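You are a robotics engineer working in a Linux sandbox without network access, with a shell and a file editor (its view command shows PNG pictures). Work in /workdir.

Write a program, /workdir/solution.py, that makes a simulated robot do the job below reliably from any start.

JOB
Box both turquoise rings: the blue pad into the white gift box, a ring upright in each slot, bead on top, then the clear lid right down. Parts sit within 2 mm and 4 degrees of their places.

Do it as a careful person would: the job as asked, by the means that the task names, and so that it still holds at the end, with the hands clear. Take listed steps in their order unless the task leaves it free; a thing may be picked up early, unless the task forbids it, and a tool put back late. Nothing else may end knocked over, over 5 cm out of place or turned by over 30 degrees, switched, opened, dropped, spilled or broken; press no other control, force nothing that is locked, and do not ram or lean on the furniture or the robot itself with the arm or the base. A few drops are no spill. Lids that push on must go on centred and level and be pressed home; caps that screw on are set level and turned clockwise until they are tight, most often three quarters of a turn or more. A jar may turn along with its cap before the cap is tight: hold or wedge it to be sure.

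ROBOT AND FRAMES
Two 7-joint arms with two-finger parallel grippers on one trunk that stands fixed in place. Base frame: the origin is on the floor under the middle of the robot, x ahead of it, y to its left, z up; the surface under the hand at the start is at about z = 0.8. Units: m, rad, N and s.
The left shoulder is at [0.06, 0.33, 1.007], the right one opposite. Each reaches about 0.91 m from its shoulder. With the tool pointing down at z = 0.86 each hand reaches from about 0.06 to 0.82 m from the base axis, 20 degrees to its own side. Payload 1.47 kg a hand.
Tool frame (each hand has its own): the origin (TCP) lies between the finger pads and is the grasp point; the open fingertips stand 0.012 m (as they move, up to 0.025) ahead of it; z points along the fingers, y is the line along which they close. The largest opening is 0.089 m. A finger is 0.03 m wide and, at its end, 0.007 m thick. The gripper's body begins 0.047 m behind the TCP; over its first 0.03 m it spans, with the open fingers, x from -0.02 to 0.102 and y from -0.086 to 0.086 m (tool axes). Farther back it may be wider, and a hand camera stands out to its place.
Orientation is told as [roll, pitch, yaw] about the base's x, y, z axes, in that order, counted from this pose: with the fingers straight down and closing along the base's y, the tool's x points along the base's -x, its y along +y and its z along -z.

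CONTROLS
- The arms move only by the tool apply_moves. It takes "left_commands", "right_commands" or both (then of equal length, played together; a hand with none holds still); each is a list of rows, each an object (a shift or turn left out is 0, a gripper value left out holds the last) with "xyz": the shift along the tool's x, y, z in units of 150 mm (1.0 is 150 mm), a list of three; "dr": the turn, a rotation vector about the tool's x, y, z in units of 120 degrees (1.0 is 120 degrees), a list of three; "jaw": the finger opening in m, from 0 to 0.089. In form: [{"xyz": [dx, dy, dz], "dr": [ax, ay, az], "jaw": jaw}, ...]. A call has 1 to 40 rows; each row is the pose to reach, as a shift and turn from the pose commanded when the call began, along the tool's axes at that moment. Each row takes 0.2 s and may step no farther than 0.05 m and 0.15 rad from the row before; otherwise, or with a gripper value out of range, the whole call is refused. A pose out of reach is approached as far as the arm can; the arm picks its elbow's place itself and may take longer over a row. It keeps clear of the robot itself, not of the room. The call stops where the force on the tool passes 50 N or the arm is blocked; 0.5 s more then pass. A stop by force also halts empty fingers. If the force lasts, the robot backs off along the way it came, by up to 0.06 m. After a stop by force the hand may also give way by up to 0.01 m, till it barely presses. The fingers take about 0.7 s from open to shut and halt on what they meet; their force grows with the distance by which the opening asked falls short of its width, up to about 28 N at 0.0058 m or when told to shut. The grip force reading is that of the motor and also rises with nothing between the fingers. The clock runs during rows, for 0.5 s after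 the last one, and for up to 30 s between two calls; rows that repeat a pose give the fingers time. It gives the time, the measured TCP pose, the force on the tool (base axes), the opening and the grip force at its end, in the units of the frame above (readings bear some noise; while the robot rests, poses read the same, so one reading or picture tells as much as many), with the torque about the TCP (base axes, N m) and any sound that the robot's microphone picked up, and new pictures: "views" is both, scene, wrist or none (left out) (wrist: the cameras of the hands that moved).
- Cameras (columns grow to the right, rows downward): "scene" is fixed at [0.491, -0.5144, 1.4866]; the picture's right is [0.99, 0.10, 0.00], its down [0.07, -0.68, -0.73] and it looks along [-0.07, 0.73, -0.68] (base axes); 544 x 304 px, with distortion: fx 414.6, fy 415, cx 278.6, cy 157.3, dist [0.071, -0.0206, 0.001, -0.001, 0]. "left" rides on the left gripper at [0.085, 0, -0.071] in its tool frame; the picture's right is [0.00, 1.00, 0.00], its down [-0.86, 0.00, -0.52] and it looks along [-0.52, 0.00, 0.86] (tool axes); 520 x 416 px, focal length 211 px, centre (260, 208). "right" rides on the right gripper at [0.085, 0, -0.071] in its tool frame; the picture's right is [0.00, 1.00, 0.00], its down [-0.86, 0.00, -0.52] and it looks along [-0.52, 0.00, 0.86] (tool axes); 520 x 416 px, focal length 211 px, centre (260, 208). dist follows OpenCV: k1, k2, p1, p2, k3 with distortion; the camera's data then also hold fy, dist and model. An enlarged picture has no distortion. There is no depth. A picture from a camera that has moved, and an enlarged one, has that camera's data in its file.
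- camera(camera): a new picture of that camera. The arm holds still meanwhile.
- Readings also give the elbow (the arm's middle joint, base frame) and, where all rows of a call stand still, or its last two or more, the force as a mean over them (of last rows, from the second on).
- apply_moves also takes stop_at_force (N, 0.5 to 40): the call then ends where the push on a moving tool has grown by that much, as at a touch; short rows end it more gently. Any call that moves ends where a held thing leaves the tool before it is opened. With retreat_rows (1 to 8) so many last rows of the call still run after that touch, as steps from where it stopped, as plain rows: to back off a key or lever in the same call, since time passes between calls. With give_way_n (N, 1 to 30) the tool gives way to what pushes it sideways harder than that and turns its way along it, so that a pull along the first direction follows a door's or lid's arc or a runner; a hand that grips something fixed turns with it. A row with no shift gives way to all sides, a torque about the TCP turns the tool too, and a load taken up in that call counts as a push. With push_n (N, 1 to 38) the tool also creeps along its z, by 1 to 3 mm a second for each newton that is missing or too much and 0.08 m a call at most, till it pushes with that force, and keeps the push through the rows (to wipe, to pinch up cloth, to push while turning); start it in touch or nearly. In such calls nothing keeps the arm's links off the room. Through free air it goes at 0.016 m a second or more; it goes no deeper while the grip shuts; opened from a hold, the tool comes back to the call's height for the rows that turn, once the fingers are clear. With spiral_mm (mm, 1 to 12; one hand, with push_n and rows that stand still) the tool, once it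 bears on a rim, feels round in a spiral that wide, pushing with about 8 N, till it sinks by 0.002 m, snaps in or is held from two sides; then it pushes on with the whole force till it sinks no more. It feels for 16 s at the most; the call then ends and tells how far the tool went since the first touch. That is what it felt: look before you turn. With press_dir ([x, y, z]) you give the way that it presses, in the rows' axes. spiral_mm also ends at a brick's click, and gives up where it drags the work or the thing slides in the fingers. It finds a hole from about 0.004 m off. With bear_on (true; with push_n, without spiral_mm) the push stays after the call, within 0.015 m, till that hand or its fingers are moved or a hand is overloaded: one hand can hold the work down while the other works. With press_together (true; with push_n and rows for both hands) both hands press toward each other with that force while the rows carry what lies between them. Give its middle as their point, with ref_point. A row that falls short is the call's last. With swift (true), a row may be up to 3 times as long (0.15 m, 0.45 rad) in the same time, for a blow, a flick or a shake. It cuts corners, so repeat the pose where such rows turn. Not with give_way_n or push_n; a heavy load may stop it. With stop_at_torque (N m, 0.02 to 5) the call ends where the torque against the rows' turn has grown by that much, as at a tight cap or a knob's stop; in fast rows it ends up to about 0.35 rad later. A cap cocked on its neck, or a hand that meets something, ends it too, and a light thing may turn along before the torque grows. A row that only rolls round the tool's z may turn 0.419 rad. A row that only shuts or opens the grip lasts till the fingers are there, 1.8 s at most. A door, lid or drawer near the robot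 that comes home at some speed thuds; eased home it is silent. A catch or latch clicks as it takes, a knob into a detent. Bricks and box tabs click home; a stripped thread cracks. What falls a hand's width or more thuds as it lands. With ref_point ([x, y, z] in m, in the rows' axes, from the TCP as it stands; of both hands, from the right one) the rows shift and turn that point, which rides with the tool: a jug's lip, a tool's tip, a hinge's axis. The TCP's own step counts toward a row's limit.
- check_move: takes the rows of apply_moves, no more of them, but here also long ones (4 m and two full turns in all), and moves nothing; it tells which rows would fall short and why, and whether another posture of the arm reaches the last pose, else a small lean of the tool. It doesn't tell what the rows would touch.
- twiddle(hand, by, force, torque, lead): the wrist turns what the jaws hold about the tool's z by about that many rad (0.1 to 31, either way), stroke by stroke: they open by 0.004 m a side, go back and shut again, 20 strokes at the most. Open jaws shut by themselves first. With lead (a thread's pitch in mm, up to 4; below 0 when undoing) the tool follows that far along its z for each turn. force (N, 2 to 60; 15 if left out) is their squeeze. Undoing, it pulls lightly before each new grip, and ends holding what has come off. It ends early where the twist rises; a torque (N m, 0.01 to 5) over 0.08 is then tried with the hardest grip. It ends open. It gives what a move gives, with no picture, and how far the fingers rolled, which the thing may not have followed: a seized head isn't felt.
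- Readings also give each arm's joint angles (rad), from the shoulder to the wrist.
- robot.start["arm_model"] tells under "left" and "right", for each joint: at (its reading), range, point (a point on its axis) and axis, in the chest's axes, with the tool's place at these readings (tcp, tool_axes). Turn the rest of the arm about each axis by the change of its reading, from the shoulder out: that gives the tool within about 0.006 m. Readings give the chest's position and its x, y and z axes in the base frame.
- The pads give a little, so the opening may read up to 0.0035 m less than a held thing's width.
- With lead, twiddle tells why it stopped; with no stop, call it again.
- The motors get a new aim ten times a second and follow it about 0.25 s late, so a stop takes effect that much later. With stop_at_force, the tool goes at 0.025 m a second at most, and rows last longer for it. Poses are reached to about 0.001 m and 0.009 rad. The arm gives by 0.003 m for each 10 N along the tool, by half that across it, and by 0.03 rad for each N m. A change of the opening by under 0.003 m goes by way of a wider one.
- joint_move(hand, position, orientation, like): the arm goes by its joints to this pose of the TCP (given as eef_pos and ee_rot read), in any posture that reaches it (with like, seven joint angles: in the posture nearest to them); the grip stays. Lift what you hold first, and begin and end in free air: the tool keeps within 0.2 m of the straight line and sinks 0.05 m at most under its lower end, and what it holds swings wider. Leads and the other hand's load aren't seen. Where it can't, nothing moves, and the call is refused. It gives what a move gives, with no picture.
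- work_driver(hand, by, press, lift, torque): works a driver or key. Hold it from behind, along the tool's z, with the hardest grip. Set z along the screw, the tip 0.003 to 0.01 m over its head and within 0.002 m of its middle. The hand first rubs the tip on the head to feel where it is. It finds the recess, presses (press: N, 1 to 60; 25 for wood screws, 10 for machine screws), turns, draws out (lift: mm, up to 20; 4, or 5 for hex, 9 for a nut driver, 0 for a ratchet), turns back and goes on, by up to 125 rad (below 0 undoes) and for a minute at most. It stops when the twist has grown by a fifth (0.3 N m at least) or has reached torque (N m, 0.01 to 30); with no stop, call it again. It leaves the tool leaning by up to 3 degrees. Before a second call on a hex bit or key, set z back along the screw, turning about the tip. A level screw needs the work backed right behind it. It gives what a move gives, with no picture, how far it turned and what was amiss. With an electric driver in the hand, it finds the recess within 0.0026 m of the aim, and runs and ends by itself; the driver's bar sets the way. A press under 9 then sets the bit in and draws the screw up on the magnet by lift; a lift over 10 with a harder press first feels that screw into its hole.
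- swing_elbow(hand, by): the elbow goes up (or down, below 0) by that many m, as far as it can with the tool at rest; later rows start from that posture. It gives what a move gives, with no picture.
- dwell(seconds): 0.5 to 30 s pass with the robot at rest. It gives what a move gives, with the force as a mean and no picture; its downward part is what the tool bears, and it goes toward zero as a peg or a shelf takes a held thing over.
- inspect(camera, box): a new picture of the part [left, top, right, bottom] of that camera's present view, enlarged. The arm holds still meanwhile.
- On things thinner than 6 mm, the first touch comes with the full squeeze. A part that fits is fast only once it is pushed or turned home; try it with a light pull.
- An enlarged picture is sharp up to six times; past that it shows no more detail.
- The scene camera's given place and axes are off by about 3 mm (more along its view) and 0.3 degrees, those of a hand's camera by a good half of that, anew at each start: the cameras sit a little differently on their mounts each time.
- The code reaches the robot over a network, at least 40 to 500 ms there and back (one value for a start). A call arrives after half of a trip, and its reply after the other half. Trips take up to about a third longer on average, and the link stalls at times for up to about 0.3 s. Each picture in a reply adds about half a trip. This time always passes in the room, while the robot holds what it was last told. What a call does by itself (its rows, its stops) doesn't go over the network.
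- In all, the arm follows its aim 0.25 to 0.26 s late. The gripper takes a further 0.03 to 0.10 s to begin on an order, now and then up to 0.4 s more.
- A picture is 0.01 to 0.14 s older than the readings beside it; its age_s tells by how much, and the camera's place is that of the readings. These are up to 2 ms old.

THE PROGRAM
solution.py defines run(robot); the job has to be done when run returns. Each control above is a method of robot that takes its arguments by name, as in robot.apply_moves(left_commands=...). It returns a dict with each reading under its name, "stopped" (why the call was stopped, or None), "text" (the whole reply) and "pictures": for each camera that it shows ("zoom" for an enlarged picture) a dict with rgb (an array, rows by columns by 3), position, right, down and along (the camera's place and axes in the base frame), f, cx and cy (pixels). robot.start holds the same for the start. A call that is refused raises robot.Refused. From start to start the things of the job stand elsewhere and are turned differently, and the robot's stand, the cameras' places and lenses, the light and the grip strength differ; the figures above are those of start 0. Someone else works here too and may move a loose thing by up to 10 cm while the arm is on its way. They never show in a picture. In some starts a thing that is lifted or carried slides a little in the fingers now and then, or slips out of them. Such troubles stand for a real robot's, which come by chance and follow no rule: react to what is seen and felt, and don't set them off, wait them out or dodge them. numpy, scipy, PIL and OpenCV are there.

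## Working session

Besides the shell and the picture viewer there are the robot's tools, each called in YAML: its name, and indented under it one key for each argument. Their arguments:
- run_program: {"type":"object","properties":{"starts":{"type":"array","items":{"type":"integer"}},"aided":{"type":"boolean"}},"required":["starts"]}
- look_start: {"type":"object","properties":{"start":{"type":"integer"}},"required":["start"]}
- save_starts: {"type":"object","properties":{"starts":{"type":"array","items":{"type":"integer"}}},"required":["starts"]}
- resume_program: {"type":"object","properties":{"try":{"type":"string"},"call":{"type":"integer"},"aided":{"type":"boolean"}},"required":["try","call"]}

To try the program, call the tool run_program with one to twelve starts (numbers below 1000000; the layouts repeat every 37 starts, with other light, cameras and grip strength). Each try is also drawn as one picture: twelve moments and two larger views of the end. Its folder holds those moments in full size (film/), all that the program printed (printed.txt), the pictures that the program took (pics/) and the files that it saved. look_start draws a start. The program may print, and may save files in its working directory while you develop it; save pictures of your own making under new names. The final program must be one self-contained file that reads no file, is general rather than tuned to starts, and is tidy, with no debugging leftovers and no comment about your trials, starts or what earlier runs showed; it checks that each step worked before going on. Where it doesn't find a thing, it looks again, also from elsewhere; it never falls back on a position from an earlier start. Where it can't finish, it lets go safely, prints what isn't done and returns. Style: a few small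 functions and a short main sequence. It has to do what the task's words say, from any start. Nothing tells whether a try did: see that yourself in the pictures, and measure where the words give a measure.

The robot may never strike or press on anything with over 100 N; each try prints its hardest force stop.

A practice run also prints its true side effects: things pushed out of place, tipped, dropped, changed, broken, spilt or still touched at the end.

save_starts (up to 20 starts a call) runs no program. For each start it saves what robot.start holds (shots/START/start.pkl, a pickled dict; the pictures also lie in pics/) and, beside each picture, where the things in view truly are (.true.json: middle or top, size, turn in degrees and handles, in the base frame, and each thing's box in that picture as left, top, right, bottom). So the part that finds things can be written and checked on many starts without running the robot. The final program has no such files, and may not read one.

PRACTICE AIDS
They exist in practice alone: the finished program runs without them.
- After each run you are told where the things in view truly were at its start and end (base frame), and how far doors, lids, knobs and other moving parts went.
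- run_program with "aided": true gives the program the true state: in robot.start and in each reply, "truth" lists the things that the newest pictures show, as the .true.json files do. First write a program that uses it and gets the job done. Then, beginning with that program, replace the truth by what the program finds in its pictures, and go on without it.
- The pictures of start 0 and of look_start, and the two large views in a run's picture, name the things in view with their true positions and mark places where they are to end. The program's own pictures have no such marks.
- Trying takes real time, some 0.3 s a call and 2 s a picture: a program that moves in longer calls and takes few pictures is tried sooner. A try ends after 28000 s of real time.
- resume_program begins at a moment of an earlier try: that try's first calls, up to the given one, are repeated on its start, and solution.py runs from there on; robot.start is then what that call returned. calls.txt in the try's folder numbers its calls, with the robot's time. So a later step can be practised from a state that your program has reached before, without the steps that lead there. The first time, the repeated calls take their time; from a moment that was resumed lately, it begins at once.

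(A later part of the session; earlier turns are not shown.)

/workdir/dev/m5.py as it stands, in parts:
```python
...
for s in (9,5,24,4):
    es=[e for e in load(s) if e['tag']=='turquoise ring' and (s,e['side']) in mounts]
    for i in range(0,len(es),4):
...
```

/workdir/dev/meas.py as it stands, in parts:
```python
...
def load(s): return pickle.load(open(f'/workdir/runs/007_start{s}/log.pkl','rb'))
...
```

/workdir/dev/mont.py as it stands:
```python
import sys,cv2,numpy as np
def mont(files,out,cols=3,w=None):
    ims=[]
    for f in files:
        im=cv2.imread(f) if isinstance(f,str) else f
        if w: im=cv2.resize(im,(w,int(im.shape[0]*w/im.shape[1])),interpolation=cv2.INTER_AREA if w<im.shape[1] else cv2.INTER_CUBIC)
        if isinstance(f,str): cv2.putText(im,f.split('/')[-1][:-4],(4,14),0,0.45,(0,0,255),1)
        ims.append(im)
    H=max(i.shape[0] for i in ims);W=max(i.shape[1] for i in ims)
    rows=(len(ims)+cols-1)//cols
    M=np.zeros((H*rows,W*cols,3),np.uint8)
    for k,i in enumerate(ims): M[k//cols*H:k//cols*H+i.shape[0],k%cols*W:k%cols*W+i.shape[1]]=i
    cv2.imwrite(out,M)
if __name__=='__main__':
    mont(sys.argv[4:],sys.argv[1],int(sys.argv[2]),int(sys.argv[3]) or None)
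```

View /workdir/view/a.png

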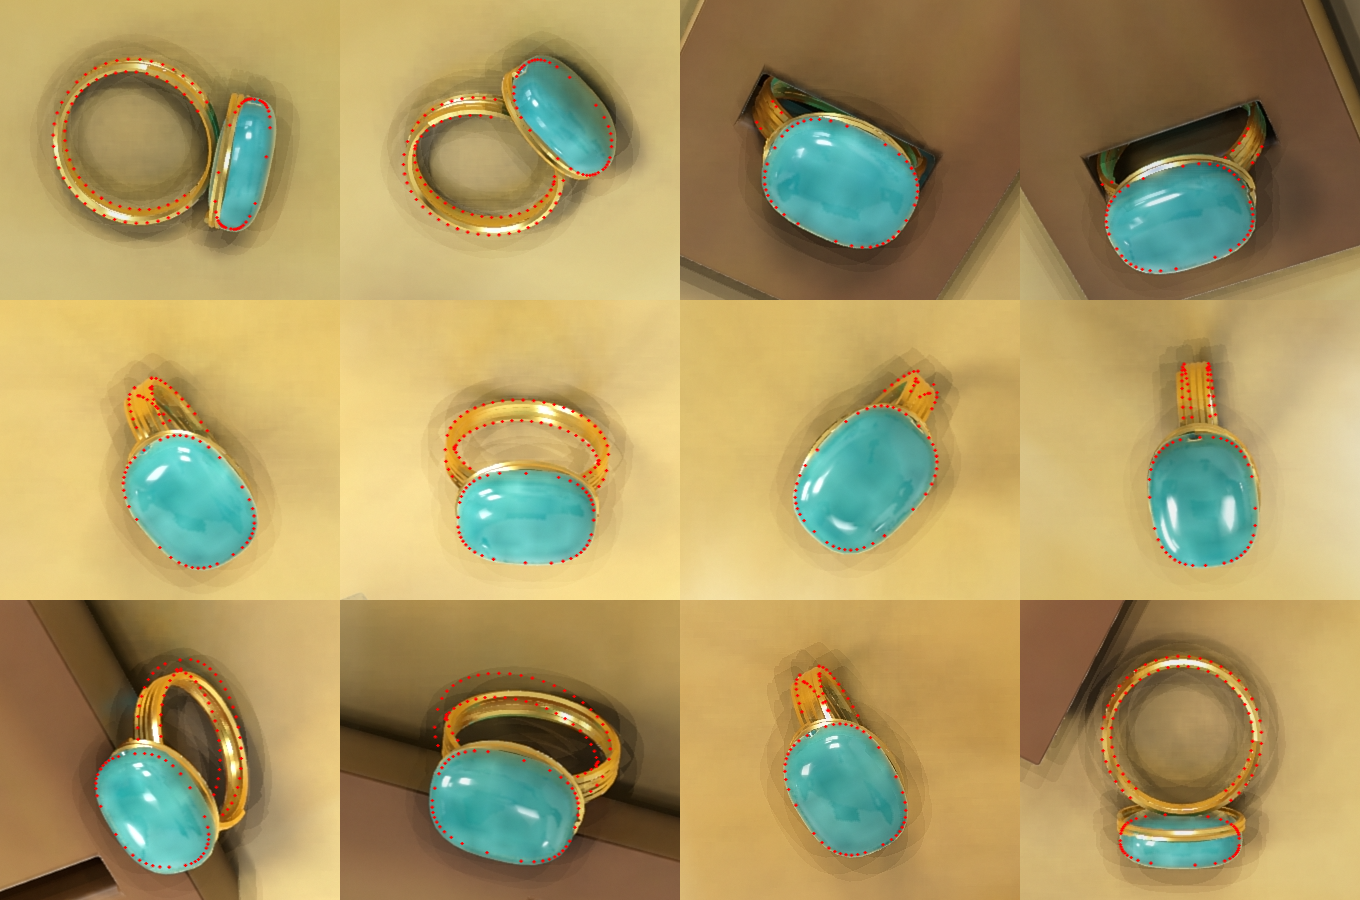

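```bash
mkdir -p /workdir/src; cd /workdir; cat > src/a_geom.py <<'E'
"""Box two rings: the pad into the gift box, a ring into each slot, the lid on top.

Lengths are in mm and angles in degrees; a pose is a 4 x 4 matrix in the base frame.
Every part is found by fitting its outline to pictures from the hand cameras.
"""
from collections import namedtuple
from itertools import product

import cv2
import numpy as np
from numpy.linalg import inv, norm
from scipy.spatial.transform import Rotation

TABLE = 800.0


class Trouble(Exception):
    """A step did not work out; it can be tried again after a new look."""


# ---------------------------------------------------------------- poses

def shift(x=0.0, y=0.0, z=0.0):
    pose = np.eye(4)
    pose[:3, 3] = x, y, z
    return pose


def turn(x=0.0, y=0.0, z=0.0):
    """The turn by a rotation vector."""
    pose = np.eye(4)
    pose[:3, :3] = Rotation.from_rotvec([x, y, z], degrees=True).as_matrix()
    return pose


def turn_of(pose):
    return Rotation.from_matrix(pose[:3, :3]).as_rotvec(degrees=True)


def moved(pose, points):
    return np.asarray(points, float) @ pose[:3, :3].T + pose[:3, 3]


def unit(vectors):
    return vectors / np.maximum(norm(vectors, axis=-1, keepdims=True), 1e-9)


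def heading(pose):
    return np.degrees(np.arctan2(pose[1, 0], pose[0, 0]))


def tilt(pose):
    return np.degrees(np.arccos(np.clip(pose[2, 2], -1, 1)))


def levelled(pose):
    return shift(*pose[:3, 3]) @ turn(z=heading(pose))


def gap(a, b):
    """Distance and angle between two poses."""
    step = inv(a) @ b
    return norm(step[:3, 3]), norm(turn_of(step))


# ---------------------------------------------------------------- shapes

def cuboid(x, y, z):
    """Lowest and highest corner, from three ranges; a number stands for plus and minus."""
    return np.array([(-r, r) if np.isscalar(r) else sorted(r) for r in (x, y, z)], float).T


def corners(solid):
    return np.array(list(product(*solid.T)))


def walls(inner, outer, top):
    ranges = [(inner, outer), (-inner, -outer)]
    return ([cuboid(r, outer, (0, top)) for r in ranges]
            + [cuboid(outer, r, (0, top)) for r in ranges])


def rectangle(x, y, z, y0=0.0):
    ends = [(x, y0 + y, z), (-x, y0 + y, z), (-x, y0 - y, z), (x, y0 - y, z)]
    return list(zip(ends, ends[1:] + ends[:1]))


def wireframe(x, y, top):
    posts = [((a, b, 0), (a, b, top)) for a in (x, -x) for b in (y, -y)]
    return rectangle(x, y, 0) + rectangle(x, y, top) + posts


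def along_lines(lines, spacing):
    """Evenly spaced points on line segments, and the lines' directions there."""
    points, directions = [], []
    for start, end in np.array(lines, float):
        count = max(2, round(norm(end - start) / spacing))
        points += list(start + np.outer((np.arange(count) + 1) / (count + 1), end - start))
        directions += [unit(end - start)] * count
    return np.array(points), np.array(directions)


def hidden(points, eye, solids):
    """Which points cannot be seen from the eye because a solid is in between."""
    covered = np.zeros(len(points), bool)
    rays = eye - points + 1e-9
    for low, high in solids:
        a, b = (low + 0.2 - points) / rays, (high - 0.2 - points) / rays
        enter, leave = np.minimum(a, b).max(1), np.maximum(a, b).min(1)
        covered |= (enter < leave) & (leave > 0) & (enter < 1)
    return covered


class Block:
    """A part with straight edges; its origin is the middle of its foot."""

    def __init__(self, solids, lines, cue, period, clear=False):
        self.solids, self.cue, self.period, self.clear = solids, cue, period, clear
        self.points, self.directions = along_lines(lines, 3.0)
        self.corners = np.vstack([corners(solid) for solid in solids])
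        self.half, self.height = self.corners.max(0)[:2], self.corners[:, 2].max()
        self.middle = np.array([0, 0, self.height / 2])
        self.radius = norm(self.corners - self.middle, axis=1).max()

    def outline(self, eye, view):
        """Edge points and directions seen from the eye, by the colour cue that shows them."""
        seen = ~hidden(self.points, eye, self.solids)
        return [("colour", self.points[seen], self.directions[seen])]


def support(normals, half, power):
    """The points of a rounded cushion at which it has these outward normals."""
    dual = power / (power - 1)
    size = np.abs(normals * half) + 1e-9
    scale = (size ** dual).sum(-1, keepdims=True) ** (1 / power)
    return half * np.sign(normals) * size ** (dual - 1) / scale


class Ring:
    """The origin is the middle of the band, y goes through the hole, z points at the bead."""

    band_radius, band_section = 9.2, np.array([0.6, 1.45])
    bead, bead_half, bead_power = np.array([0, 0, 12.8]), np.array([7.45, 5.5, 2.6]), 2.8
    solids = [cuboid(9.8, 1.5, 9.8), cuboid(7.5, 5.5, (9.8, 16))]
    middle, radius, period, clear = np.array([0, 0, 3.0]), 15.0, 180, False

    def band(self, count):
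        """Points on the middle line of the band, and its directions there."""
        angle = np.radians(np.linspace(40, 320, count))
        sin, cos, zero = np.sin(angle), np.cos(angle), np.zeros(count)
        return self.band_radius * np.c_[sin, zero, cos], np.c_[cos, zero, -sin]

    def outline(self, eye, view):
        sight = unit(eye - self.bead)
        first = unit(np.cross(sight, [0.3, 0.5, 0.8]))
        angle = np.linspace(0, 2 * np.pi, 40, endpoint=False)[:, None]
        normals = np.cos(angle) * first + np.sin(angle) * np.cross(sight, first)
        bead = self.bead + support(normals, self.bead_half, self.bead_power)
        line, directions = self.band(36)
        across = unit(np.cross(directions, eye - line))
        section = np.c_[(across * unit(line)).sum(1), across[:, 1]]
        section = support(section, self.band_section, 3.0)
        edge = section[:, :1] * unit(line) + section[:, 1:] * [0, 1, 0]
        band, directions = np.vstack([line + edge, line - edge]), np.vstack([directions] * 2)
        seen = ~hidden(band, eye, [cuboid(7.8, 5.8, (9.5, 15.5))])
        return [("turquoise", bead, np.cross(sight, normals)),
                ("colour", band[seen], directions[seen])]


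def fingertip(opening):
    """How far the fingertips stand ahead of the TCP; the fingers swing on links."""
    return np.sqrt(55.0 ** 2 - (opening / 2 - 9.0) ** 2) - 30.8


def finger_solids(opening):
    tip, solids = fingertip(opening), []
    for side in (1, -1):
        face = side * opening / 2
        solids += [cuboid(15.5, (face, face + 7 * side), (tip - 40, tip)),
                   cuboid(15.5, (face, face + 14 * side), (tip - 60, tip - 15))]
    return solids


class Fingers:
    """The outline of a hand's own fingers, by which its camera is calibrated."""

    def outline(self, eye, view):
        tip, lines = fingertip(view.opening), []
        for side in (1, -1):
            face, plate, back = side * (view.opening / 2 + np.array([0, 2.5, 6.93]))
            lines += [((15.85, plate, tip - 1.1), (15.85, back, tip - 1.1)),
                      ((15.85, back, tip - 1.1), (15.85, back, tip - 13)),
                      ((-14.45, face, tip - 4), (-14.45, face, tip - 33))]
            if view.opening > 40:
                lines += [((12, face, tip), (-12, face, tip))]
        return [("colour", *along_lines(lines, 1.0))]


PAD_SLOT, HOLDER_SLOT = 10.45, 20.9    # from the part's middle, along its y
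BOX_FLOOR, BOX_SHOULDER = 3.8, 11.8


def slot_lines(y, top):
    return rectangle(10.55, 2.45, top, y) + rectangle(10.55, 2.45, top, -y)


PAD = Block([cuboid(22.2, 22.2, (0, 19.4))],
            wireframe(22.2, 22.2, 19.4) + slot_lines(PAD_SLOT, 19.4), "blue", 180)
HOLDER = Block([cuboid(18.8, 41.6, (0, 17.8))],
               wireframe(18.8, 41.6, 17.8) + slot_lines(HOLDER_SLOT, 17.8), "brown", 180)
BOX = Block([cuboid(28.8, 28.8, (0, BOX_FLOOR))] + walls(22.8, 28.8, BOX_SHOULDER)
            + walls(22.8, 25.4, 18.4),
            wireframe(28.8, 28.8, BOX_SHOULDER) + rectangle(25.4, 25.4, 18.4)
            + rectangle(22.8, 22.8, 18.4), "blue", 90)
LID = Block([cuboid(28.8, 28.8, (0, 34.6))], wireframe(28.8, 28.8, 34.6), "blue", 90, clear=True)
RING = Ring()
E
cat > src/b_vision.py <<'E'


# ---------------------------------------------------------------- pictures and fits

def turquoise(rgb):
    red, green, blue = np.moveaxis(rgb, -1, 0)
    return (np.minimum(green, blue) - red) / (green + 20)


CUES = {
    "colour": lambda rgb: rgb,
    "turquoise": lambda rgb: 200 * np.clip(turquoise(rgb), -0.1, 0.3),
    "blue": lambda rgb: np.log((rgb[..., 2] + 10) / (rgb[..., 0] + 10)),
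    "brown": lambda rgb: np.log((rgb[..., 0] + 10) / (rgb[..., 1] + 10)),
}


def sample(image, pixels):
    """The image's values at sub-pixel places, given as rows x columns x 2."""
    return cv2.remap(image, pixels.astype(np.float32), None, cv2.INTER_LINEAR,
                     borderMode=cv2.BORDER_REPLICATE)


class View:
    """A picture from a hand camera, with the poses of that camera and hand."""

    def __init__(self, picture, camera, tool, opening):
        self.rgb = cv2.GaussianBlur(picture["rgb"].astype(np.float32), (0, 0), 0.9)
        self.camera, self.tool, self.opening = camera, tool, opening
        self.eye, self.focal = camera[:3, 3], picture["f"]
        self.centre = np.array([picture["cx"], picture["cy"]]) - 0.5
        self.covers = [(tool, finger_solids(opening) + [cuboid(22, 50, (-130, -40))])]
        self.cues = {}

    def cue(self, name):
        if name not in self.cues:
            self.cues[name] = CUES[name](self.rgb)
        return self.cues[name]

    def project(self, points):
        local = (points - self.eye) @ self.camera[:3, :3]
        return local[..., :2] / local[..., 2:] * self.focal + self.centre

    def ray(self, pixel):
        return unit(self.camera[:3, :3] @ np.r_[(pixel - self.centre) / self.focal, 1])

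    def at_height(self, pixel, z):
        ray = self.ray(pixel)
        return self.eye + ray * (z - self.eye[2]) / ray[2]

    def scale(self, point):
        """Pixels per mm at a point."""
        return self.focal / ((point - self.eye) @ self.camera[:3, 2])

    def normals(self, points, directions):
        along = unit(self.project(points + 0.1 * directions) - self.project(points))
        return np.stack([-along[..., 1], along[..., 0]], -1)

    def shows(self, points, covers=()):
        """Which points lie in the picture with nothing known in front of them."""
        pixels = self.project(points)
        seen = ((pixels > 3) & (pixels < np.array(self.rgb.shape[1::-1]) - 4)).all(1)
        for pose, solids in covers:
            back = inv(pose)
            seen &= ~hidden(moved(back, points), moved(back, self.eye), solids)
        return seen

    def edges(self, cue, pixels, normals, reach):
        """Offsets along the normals to the best edges within reach, and their strengths."""
        steps = np.arange(-reach - 1, reach + 1.01, 0.5)
        line = pixels[:, None] + steps[:, None] * normals[:, None]
        aside = 2 * normals[:, None, ::-1] * [1, -1]
        profile = sum(np.atleast_3d(sample(self.cue(cue), line + k * aside)) for k in (-1, 0, 1))
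        slope, steps = norm(profile[:, 2:] - profile[:, :-2], axis=2) / 3, steps[1:-1]
        before, at, after = slope[:, :-2], slope[:, 1:-1], slope[:, 2:]
        peaks = at * (at >= before) * (at >= after)
        best = np.argmax(peaks * np.exp(-(steps[1:-1] / reach) ** 2), 1)
        before, at, after, peak = (a[np.arange(len(best)), best]
                                   for a in (before, at, after, peaks))
        fine = 0.25 * (before - after) / np.minimum(before - 2 * at + after, -1e-6)
        return steps[1:-1][best] + np.clip(fine, -0.5, 0.5), peak


def edge_errors(shape, pose, view, covers, reach):
    """Per outline point: mm to the nearest edge, its weight, and its change with the pose."""
    scale, rows = view.scale(pose[:3, 3]), []
    for cue, local, directions in shape.outline(moved(inv(pose), view.eye), view):
        seen = view.shows(moved(pose, local), view.covers + covers)
        if not seen.any():
            continue
        local, points = local[seen], moved(pose, local[seen])
        pixels = view.project(points)
        normals = view.normals(points, directions[seen] @ pose[:3, :3].T)
        offsets, strengths = view.edges(cue, pixels, normals, max(2.0, reach * scale))
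        by_shift = np.stack([((view.project(points + 0.01 * axis) - pixels) * normals).sum(1)
                             for axis in pose[:3, :3].T], 1) / (0.01 * scale)
        by_turn = np.radians(np.cross(local, by_shift))
        rows.append(np.c_[offsets / scale, np.clip(strengths / 3 - 0.3, 0, 1), by_shift, by_turn])
    return np.vstack(rows or [np.zeros((0, 8))])


def refine(shape, guess, views, spread, covers=(), reaches=(1.5, 1.0, 0.7, 0.5, 0.5)):
    """The pose that lays the outline on the pictures' edges, and the share of it that fits.

    spread tells how far the guess may be off along and about its own x, y and z.
    """
    pose, trust = guess, np.diag(0.3 / np.square(spread))
    for reach in np.repeat(reaches, 2):
        rows = np.vstack([edge_errors(shape, pose, view, list(covers), reach) for view in views])
        if len(rows) < 15:
            return guess, 0.0
        errors, weights, slopes = rows[:, 0], rows[:, 1], rows[:, 2:]
        weighted = slopes.T * weights / (1 + (3 * errors / reach) ** 2)
        drift = inv(guess) @ pose
        pull = weighted @ errors - trust @ np.r_[drift[:3, 3], turn_of(drift)]
        step = np.linalg.solve(weighted @ slopes + trust, pull)
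        pose = pose @ shift(*step[:3]) @ turn(*step[3:])
    return pose, np.mean((weights > 0.2) & (np.abs(errors) < 0.35))


def silhouette(shape, pose, view):
    """Points round a block's outer contour in a view, and their directions."""
    points = moved(pose, shape.corners)
    hull = points[cv2.convexHull(view.project(points).astype(np.float32), returnPoints=False)[:, 0]]
    return along_lines(list(zip(hull, np.roll(hull, -1, 0))), 4.0)


def scan(shape, view, guess, radius, covers=(), step=1.0):
    """The level pose near the guess at which a block's contour best shows its colour cue."""
    width = step * view.scale(guess[:3, 3])
    cue = cv2.GaussianBlur(view.cue(shape.cue), (0, 0), 0.5 * width)
    grid = np.arange(-radius, radius + 0.1, step)
    offsets = np.array(list(product(grid, grid, [0.0])))
    best = (-1.0, guess)
    for yaw in np.arange(0, 90 if np.ptp(shape.half) == 0 else 180, 3.0 * step):
        pose = levelled(guess) @ turn(z=yaw)
        points, directions = silhouette(shape, pose, view)
        seen = view.shows(points, view.covers + list(covers))
        if seen.mean() < 0.4:
            continue
        inward = width * view.normals(points[seen], directions[seen])
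        pixels = view.project(points[seen] + offsets[:, None])
        rise = sample(cue, pixels + inward) - sample(cue, pixels - inward)
        scores = (rise / (np.abs(rise) + 0.08)).mean(1)
        if scores.max() > best[0]:
            best = (scores.max(), shift(*offsets[scores.argmax()]) @ pose)
    return best[1], best[0]


def bead_blobs(view):
    """Pixel lists of the turquoise patches in a view."""
    mask = (turquoise(view.rgb) > 0.1) & (view.rgb[..., 1] > 45)
    contours, _ = cv2.findContours(mask.astype(np.uint8), cv2.RETR_EXTERNAL, cv2.CHAIN_APPROX_NONE)
    return [contour[:, 0].astype(np.float32) for contour in contours]


def bead_near(view, point):
    """The contour of the bead-sized turquoise patch nearest to a point, or None."""
    scale, pixel = view.scale(point), view.project(point)
    hulls = [cv2.convexHull(blob)[:, 0] for blob in bead_blobs(view)]
    hulls = [hull for hull in hulls if 30 < cv2.contourArea(hull) / scale ** 2 < 260]
    return min(hulls, key=lambda hull: norm(middle_of(hull) - pixel), default=None)


def middle_of(contour):
    moments = cv2.moments(contour)
    return np.array([moments["m10"], moments["m01"]]) / moments["m00"]


def meeting_point(views, pixels):
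    """The point nearest to the rays through these pixels, and its largest miss."""
    sides = [np.eye(3) - np.outer(view.ray(pixel), view.ray(pixel))
             for view, pixel in zip(views, pixels)]
    point = np.linalg.solve(sum(sides), sum(side @ view.eye for side, view in zip(sides, views)))
    return point, max(norm(side @ (point - view.eye)) for side, view in zip(sides, views))


def ring_turns(step=7.0):
    """Evenly spread orientations of a ring, from upright to a little beyond lying."""
    angles = [(around, slant, spin - around)
              for slant in np.arange(0, 106, step)
              for around in np.linspace(0, 360, 1 + int(360 / step * np.sin(np.radians(slant))),
                                        endpoint=False)
              for spin in np.arange(0, 180, step)]
    return Rotation.from_euler("ZYZ", angles, degrees=True).as_matrix()


def ring_scores(view, contour, bead, turns):
    """How well each orientation about the bead explains the band's lines and the bead's shape."""
    scale = view.scale(bead)
    dx, dy = (cv2.Sobel(view.rgb, cv2.CV_32F, *order) / 8 for order in ((1, 0), (0, 1)))
    grain = np.dstack([(dx * dx - dy * dy).sum(2), 2 * (dx * dy).sum(2)])
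    grain = grain / (norm(grain, axis=2, keepdims=True) + 25)
    grain = cv2.GaussianBlur(grain, (0, 0), 0.7 * scale)
    cv2.fillConvexPoly(grain, contour.astype(np.int32), (0, 0))
    line, directions = RING.band(20)
    points = bead + (line - RING.bead) @ turns.transpose(0, 2, 1)
    x, y = np.moveaxis(view.normals(points, directions @ turns.transpose(0, 2, 1)), -1, 0)
    band = (sample(grain, view.project(points)) * np.stack([x * x - y * y, 2 * x * y], -1)).sum(2)
    sight, misfit = unit(bead - view.eye), 0.0
    rim = np.array([view.ray(pixel) for pixel in contour]) * norm(bead - view.eye)
    for angle in np.radians(np.arange(0, 180, 30)):
        across = unit(np.cross(sight, view.camera[:3, :2] @ [np.cos(angle), np.sin(angle)]))
        local = across @ turns
        width = 2 * (support(local, RING.bead_half, RING.bead_power) * local).sum(1)
        misfit = misfit + np.abs(width - np.ptp(rim @ across)) / 6
    return band.mean(1) - 0.12 * misfit


def find_ring(views, near, covers):
    """A ring's whole pose from views of it from two sides, and the share of it that fits."""
    contours = [bead_near(view, near) for view in views]
    if any(contour is None for contour in contours):
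        return None, 0.0
    bead, miss = meeting_point(views, [middle_of(contour) for contour in contours])
    if miss > 2.5:
        return None, 0.0
    turns = ring_turns()
    lowest = bead[2] - RING.bead[2] * turns[:, 2, 2] - RING.band_radius * norm(turns[:, 2, ::2], axis=1)
    turns = turns[lowest > TABLE - 4]
    scores = sum(ring_scores(view, contour, bead, turns) for view, contour in zip(views, contours))
    fits = []
    for _ in range(4):
        guess, best = shift(*bead), turns[scores.argmax()]
        guess[:3, :3] = best
        fits.append(refine(RING, guess @ shift(*-RING.bead), views, (2, 2, 2, 6, 6, 6), covers))
        alike = (turns[:, :, 2] @ best[:, 2] > 0.98) & (np.abs(turns[:, :, 0] @ best[:, 0]) > 0.97)
        scores = np.where(alike, -np.inf, scores)
    return max(fits, key=lambda fit: fit[1])
E
cat > dev/off.py <<'E'
import pickle,sys,time
exec(open('/workdir/src/a_geom.py').read()+open('/workdir/src/b_vision.py').read())
sys.path.insert(0,'/workdir/dev')
from mont import mont
np.set_printoptions(precision=2,suppress=True,linewidth=170)
def P4(p,R):
    T=np.eye(4);T[:3,:3]=R;T[:3,3]=np.array(p)*1000;return T
NOM=P4([0.085,0,-0.0706],Rotation.from_matrix(np.array([[0,1,0],[-0.856,0,-0.517],[-0.517,0,0.856]]).T).as_matrix())
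def desc(T): return f'{T[:3,3]} yaw {heading(T):.1f} tilt {tilt(T):.1f}'
def overlay(view,shape,pose,covers=(),im=None,col=(0,0,255)):
    if im is None: im=np.ascontiguousarray(np.clip(view.rgb,0,255).astype(np.uint8)[:,:,::-1])
    for cue,loc,d in shape.outline(moved(inv(pose),view.eye),view):
        if not len(loc): continue
        P=moved(pose,loc); P=P[view.shows(P,view.covers+list(covers))]
        for p in view.project(P): cv2.circle(im,tuple(np.round(p*16).astype(int)),16,col,-1,cv2.LINE_AA,4)
    return im
E
cat > dev/t2.py <<'E'
exec(open('/workdir/dev/off.py').read())
m2=pickle.load(open('dev/mounts2.pkl','rb')); rng=np.random.default_rng(0); ims=[]
SH={'gift box':BOX,'slotted pad':PAD,'clear lid':LID,'ring holder':HOLDER}
for s in (9,5,24,4):
    log=pickle.load(open(f'runs/007_start{s}/log.pkl','rb')); mount={}
    for side in ('left','right'):
        es=[e for e in log if e['tag']=='fingers' and e['side']==side]; vs=[]
        for e in (es[1],es[4]):
            v=View(e['pic'],NOM,np.eye(4),e['opening']*1000); v.covers=[]; vs.append(v)
        T,q=refine(Fingers(),np.eye(4),vs,(4,4,4,0.15,0.15,0.15),reaches=(7,5,3,1.5,0.7,0.5))
        mount[side]=inv(T)@NOM
        print(s,side,'mount',mount[side][:3,3]-NOM[:3,3],turn_of(inv(NOM)@mount[side]),round(q,2),m2[s,side][:3]*1000 if (s,side) in m2 else '')
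    def mk(e): T=P4(e['pos'],e['R']); return View(e['pic'],T@mount[e['side']],T,e['opening']*1000)
    H=[e for e in log if e['tag']=='ring holder'][0]['truth']; H=shift(*np.array(H['centre'][:2])*1000,800)@turn(z=H['yaw'])
    for name,sh in SH.items():
        out=[];t0=time.time()
        for e in [e for e in log if e['tag']==name][:4]:
            v=mk(e); t=e['truth']; g=shift(*(np.array(t['centre'][:2])*1000+rng.uniform(-8,8,2)),800)
            p,sc=scan(sh,v,g,12); p2,q=refine(sh,p,[v],(2,2,1,1,1,3))
            out.append(np.r_[p2[:3,3]-[t['centre'][0]*1000,t['centre'][1]*1000,800],(heading(p2)-t['yaw']+45)%90-45,tilt(p2),sc,q])
        print(' ',name,round((time.time()-t0)/len(out),2),'s',*[o for o in out])
    es=[e for e in log if e['tag']=='turquoise ring']
    for i in range(0,len(es),4):
        for pair in((0,1),(1,2),(0,2),(1,3)):
            vs=[mk(es[i+k]) for k in pair]; t=es[i]['truth'];t0=time.time()
            p,q=find_ring(vs,np.array(t['centre'])*1000,[(H,HOLDER.solids)])
            print('   ring',t['yaw'],t['tilt'],pair,desc(p),Rotation.from_matrix(p[:3,:3]).as_euler('ZYX',degrees=True),round(q,2),round(time.time()-t0,2))
            if t['tilt']==20: ims+= [overlay(v,RING,p) for v in vs]
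mont(ims,'view/a.png',4,390)
E
python3 dev/t2.py
```

```text
9 left mount [-0.84  0.92  2.23] [-0.01  0.02 -0.04] 1.0 [-0.92  0.96  2.37]
9 right mount [-2.51  0.97  5.32] [-0.    0.03  0.04] 1.0 [-2.53  0.86  5.16]
  gift box 0.38 s [ 0.25 -0.34  0.13 -0.04  0.16  0.85  0.93] [-0.15 -0.41 -0.02 -0.07  0.41  0.81  0.99] [ 0.02 -0.22  0.22 -0.16  0.66  0.76  0.93] [-0.12 -0.19  0.34 -0.12  0.11  0.71  0.92]
  slotted pad 0.28 s [ 0.11 -0.38  0.04 -0.44  0.44  0.91  1.  ] [-0.05 -0.35 -0.32 -0.4   0.17  0.91  0.99] [ 0.07 -0.63  0.03 -0.49  0.1   0.92  1.  ] [ 0.27 -0.51 -0.16 -0.58  0.61  0.9   0.99]
  clear lid 0.35 s [ 0.3  -0.51  0.39 -0.14  0.96  0.62  0.99] [ 0.59 -0.51  0.06  0.11  0.54  0.49  0.97] [ 0.43 -0.38  0.29  0.17  0.08  0.43  0.93] [ 0.24 -0.42 -0.15  0.24  0.3   0.54  0.97]
  ring holder 0.63 s [ 0.29  0.11 -0.47 -0.03  2.    0.54  0.94] [-0.12 -0.75  0.37 -0.11  0.64  0.49  0.91]
   ring -4.0 81 (0, 1) [ 423.95 -163.3   802.89] yaw -3.1 tilt 80.4 [ -3.06  -2.05 -80.44] 0.91 0.87
   ring -4.0 81 (1, 2) [ 423.66 -163.42  802.94] yaw 176.1 tilt 80.4 [176.1    3.39  80.42] 0.9 0.59
   ring -4.0 81 (0, 2) [ 423.81 -163.31  803.61] yaw -3.3 tilt 80.1 [ -3.29  -4.25 -80.11] 0.84 0.72
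   ring -4.0 81 (1, 3) [ 423.55 -163.19  803.39] yaw -3.3 tilt 80.4 [ -3.31  -1.84 -80.42] 0.91 0.58
   ring -109.0 0 (0, 1) [495.31 -93.63 816.62] yaw 70.8 tilt 2.5 [70.77  0.24 -2.5 ] 1.0 0.77
   ring -109.0 0 (1, 2) [495.45 -93.86 816.84] yaw 70.9 tilt 4.0 [70.86  1.33 -3.8 ] 1.0 1.1
   ring -109.0 0 (0, 2) [495.17 -93.74 816.75] yaw 70.1 tilt 2.6 [70.05  0.66 -2.47] 1.0 1.19
   ring -109.0 0 (1, 3) [495.49 -92.97 817.02] yaw 76.2 tilt 3.8 [76.21 -1.56 -3.5 ] 0.96 1.18
5 left mount [-0.86  0.23 -0.37] [ 0.01  0.01 -0.  ] 1.0 [-1.04  0.16 -0.61]
5 right mount [ 0.26 -0.71  2.94] [ 0.01 -0.06 -0.11] 1.0 [ 0.39 -0.62  2.86]
  gift box 0.42 s [ 5.46 12.86 -0.11  0.53  0.19  0.11  0.09] [ 6.9  10.32 -0.04  1.14  0.1   0.13  0.11] [-14.93  15.45   0.04  -5.11   0.06   0.06   0.16] [11.66  8.84  0.07  0.14  0.14  0.08  0.1 ]
  slotted pad 0.29 s [ 0.57 -0.1  -0.07  0.33  0.34  0.91  0.76] [ 0.25 -0.01  0.07  0.29  0.31  0.9   0.78] [0.16 0.11 0.08 0.29 0.1  0.92 0.72] [-0.04  0.25 -0.15  0.27  0.39  0.9   0.76]
  clear lid 0.33 s [ 0.25  0.22 -0.16 -0.35  0.44  0.64  1.  ] [ 0.29  0.09  0.12 -0.33  0.42  0.54  0.92] [ 0.27 -0.4   0.04 -0.36  0.3   0.51  0.9 ] [ 0.23 -0.33 -0.01 -0.47  0.22  0.39  0.97]
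  ring holder 0.66 s [ 0.52  0.95 -0.6   0.38  2.03  0.53  0.94] [ 0.69 -0.16 -0.05  0.33  0.68  0.47  0.92]
   ring -130.0 0 (0, 1) [ 416.5  -105.25  809.61] yaw 49.5 tilt 0.4 [49.48 -0.27 -0.25] 0.96 1.23
   ring -130.0 0 (1, 2) [ 416.4  -105.46  809.63] yaw 51.3 tilt 0.2 [51.27  0.01  0.15] 0.89 1.2
   ring -130.0 0 (0, 2) [ 415.41 -104.48  810.13] yaw 51.1 tilt 6.4 [51.07 -0.95  6.28] 0.83 1.14
   ring -130.0 0 (1, 3) [ 416.7  -105.38  809.36] yaw 48.6 tilt 0.8 [48.65 -0.84 -0.01] 0.98 0.76
   ring 175.0 20 (0, 1) [514.04  -3.13 810.87] yaw -2.4 tilt 28.0 [ -2.36 -12.26  25.33] 0.93 0.95
   ring 175.0 20 (1, 2) [513.87  -4.72 810.79] yaw -4.2 tilt 20.6 [ -4.17 -12.21  16.72] 0.92 1.22
   ring 175.0 20 (0, 2) [513.73  -4.95 810.77] yaw 175.0 tilt 20.3 [175.    11.08 -17.06] 0.94 1.18
   ring 175.0 20 (1, 3) [514.1   -4.76 810.38] yaw 175.3 tilt 20.6 [175.25  11.55 -17.15] 0.98 1.26
24 left mount [ 1.46  0.75 -1.63] [-0.    0.04  0.03] 1.0 [ 1.5   0.66 -1.78]
24 right mount [ 2.31  0.9  -3.24] [0.   0.02 0.09] 1.0 [ 2.36  1.02 -3.11]
  gift box 0.42 s [ 0.04 -0.1  -0.14 -0.41  0.16  0.85  1.  ] [-0.09 -0.12 -0.07 -0.3   0.2   0.81  0.98] [-0.03  0.43  0.21 -0.34  0.49  0.79  0.97] [ 0.31  0.07 -0.21 -0.3   0.09  0.71  0.97]
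  slotted pad 0.36 s [ 0.54 -0.12 -0.08  0.12  0.31  0.91  0.93] [ 0.8   0.05 -0.18  0.1   0.4   0.91  0.91] [ 0.64  0.06 -0.37  0.14  0.1   0.91  1.  ] [ 0.48 -0.05 -0.15 -0.07  0.45  0.9   0.82]
  clear lid 0.32 s [-0.12  0.04  0.14 -0.25  0.33  0.67  0.99] [-0.02 -0.11 -0.04 -0.3   0.3   0.52  0.97] [ 0.09  0.61  0.3  -0.4   0.89  0.55  0.95] [ 0.02 -0.03 -0.35 -0.29  0.11  0.48  0.97]
  ring holder 0.53 s [ 0.07  0.21 -0.67 -0.25  1.16  0.55  0.95] [-0.21 -0.14 -0.07 -0.19  0.62  0.53  0.92]
   ring -161.0 0 (0, 1) [510.09  70.78 810.02] yaw 18.0 tilt 0.3 [17.96 -0.26 -0.12] 0.95 1.06
   ring -161.0 0 (1, 2) [510.46  69.47 809.91] yaw 25.4 tilt 6.7 [25.43  0.93 -6.62] 0.91 1.11
   ring -161.0 0 (0, 2) [510.12  69.19 810.23] yaw 22.6 tilt 7.1 [22.59  2.38 -6.73] 0.92 1.12
   ring -161.0 0 (1, 3) [510.05  70.85 809.95] yaw 19.8 tilt 0.5 [19.84 -0.51 -0.01] 0.9 0.86
   ring -82.0 81 (0, 1) [607.06 -27.09 802.08] yaw 99.2 tilt 74.4 [99.25 -2.35 74.41] 0.84 0.88
   ring -82.0 81 (1, 2) [606.51 -27.14 802.95] yaw 97.2 tilt 80.1 [97.19  1.2  80.09] 0.8 0.87
   ring -82.0 81 (0, 2) [606.45 -27.09 803.59] yaw 97.3 tilt 80.4 [97.27  1.88 80.36] 0.83 0.7
   ring -82.0 81 (1, 3) [606.32 -26.86 803.35] yaw 97.7 tilt 80.1 [97.71  1.19 80.11] 0.84 0.53
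4 left mount [-0.86 -1.77  1.43] [0.01 0.01 0.01] 1.0 
4 right mount [ 0.56 -2.27 -3.18] [ 0.01 -0.01 -0.03] 1.0 [ 0.63 -2.22 -3.25]
  gift box 0.41 s [0.17 0.23 0.04 0.18 0.31 0.84 0.99] [ 0.1  -0.11 -0.3   0.15  0.17  0.76  0.94] [ 0.15 -0.26  0.07  0.17  0.53  0.73  0.96] [-1.14  0.1  -0.24  0.2   0.93  0.66  0.71]
  slotted pad 0.32 s [-0.18  0.4  -0.42  0.21  0.27  0.91  0.97] [ 0.02  0.43 -0.31  0.21  0.22  0.91  0.81] [-0.11  0.43 -0.42  0.18  0.49  0.9   0.99] [-0.44  0.4  -0.24  0.16  0.54  0.87  1.  ]
  clear lid 0.35 s [ 0.03 -0.03 -0.14 -0.18  0.22  0.59  0.98] [ 0.01  0.06 -0.19 -0.12  0.37  0.56  1.  ] [ 0.14 -0.27  0.11 -0.08  0.19  0.49  0.93] [-0.02 -0.1  -0.15 -0.08  0.09  0.51  1.  ]
  ring holder 0.55 s [-0.23  0.44 -0.77 -0.33  1.86  0.55  0.94] [-0.24  0.   -0.07 -0.34  0.56  0.5   0.92]
   ring -49.0 0 (0, 1) [450.18  61.87 809.07] yaw 129.2 tilt 6.1 [129.19   0.92   6.02] 0.9 1.17
   ring -49.0 0 (1, 2) [449.96  62.39 809.13] yaw 134.9 tilt 5.1 [134.9   -1.11   5.02] 0.9 1.06
   ring -49.0 0 (0, 2) [450.82  62.61 809.62] yaw 128.0 tilt 1.4 [128.02   0.95   0.99] 0.89 1.05
   ring -49.0 0 (1, 3) [452.2   63.65 809.66] yaw 136.2 tilt 7.5 [136.25   2.15  -7.17] 0.88 1.05
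   ring -97.0 0 (0, 1) [545.7  -26.62 816.76] yaw 83.5 tilt 1.9 [83.51  0.03 -1.93] 0.98 0.94
   ring -97.0 0 (1, 2) [546.05 -27.25 816.41] yaw 81.6 tilt 3.6 [81.64  1.85 -3.12] 0.99 0.84
   ring -97.0 0 (0, 2) [545.71 -26.83 816.85] yaw 81.2 tilt 1.8 [81.24  0.79 -1.66] 0.99 0.92
   ring -97.0 0 (1, 3) [545.78 -26.74 816.75] yaw 83.5 tilt 2.6 [83.46  0.32 -2.54] 0.99 0.93
```

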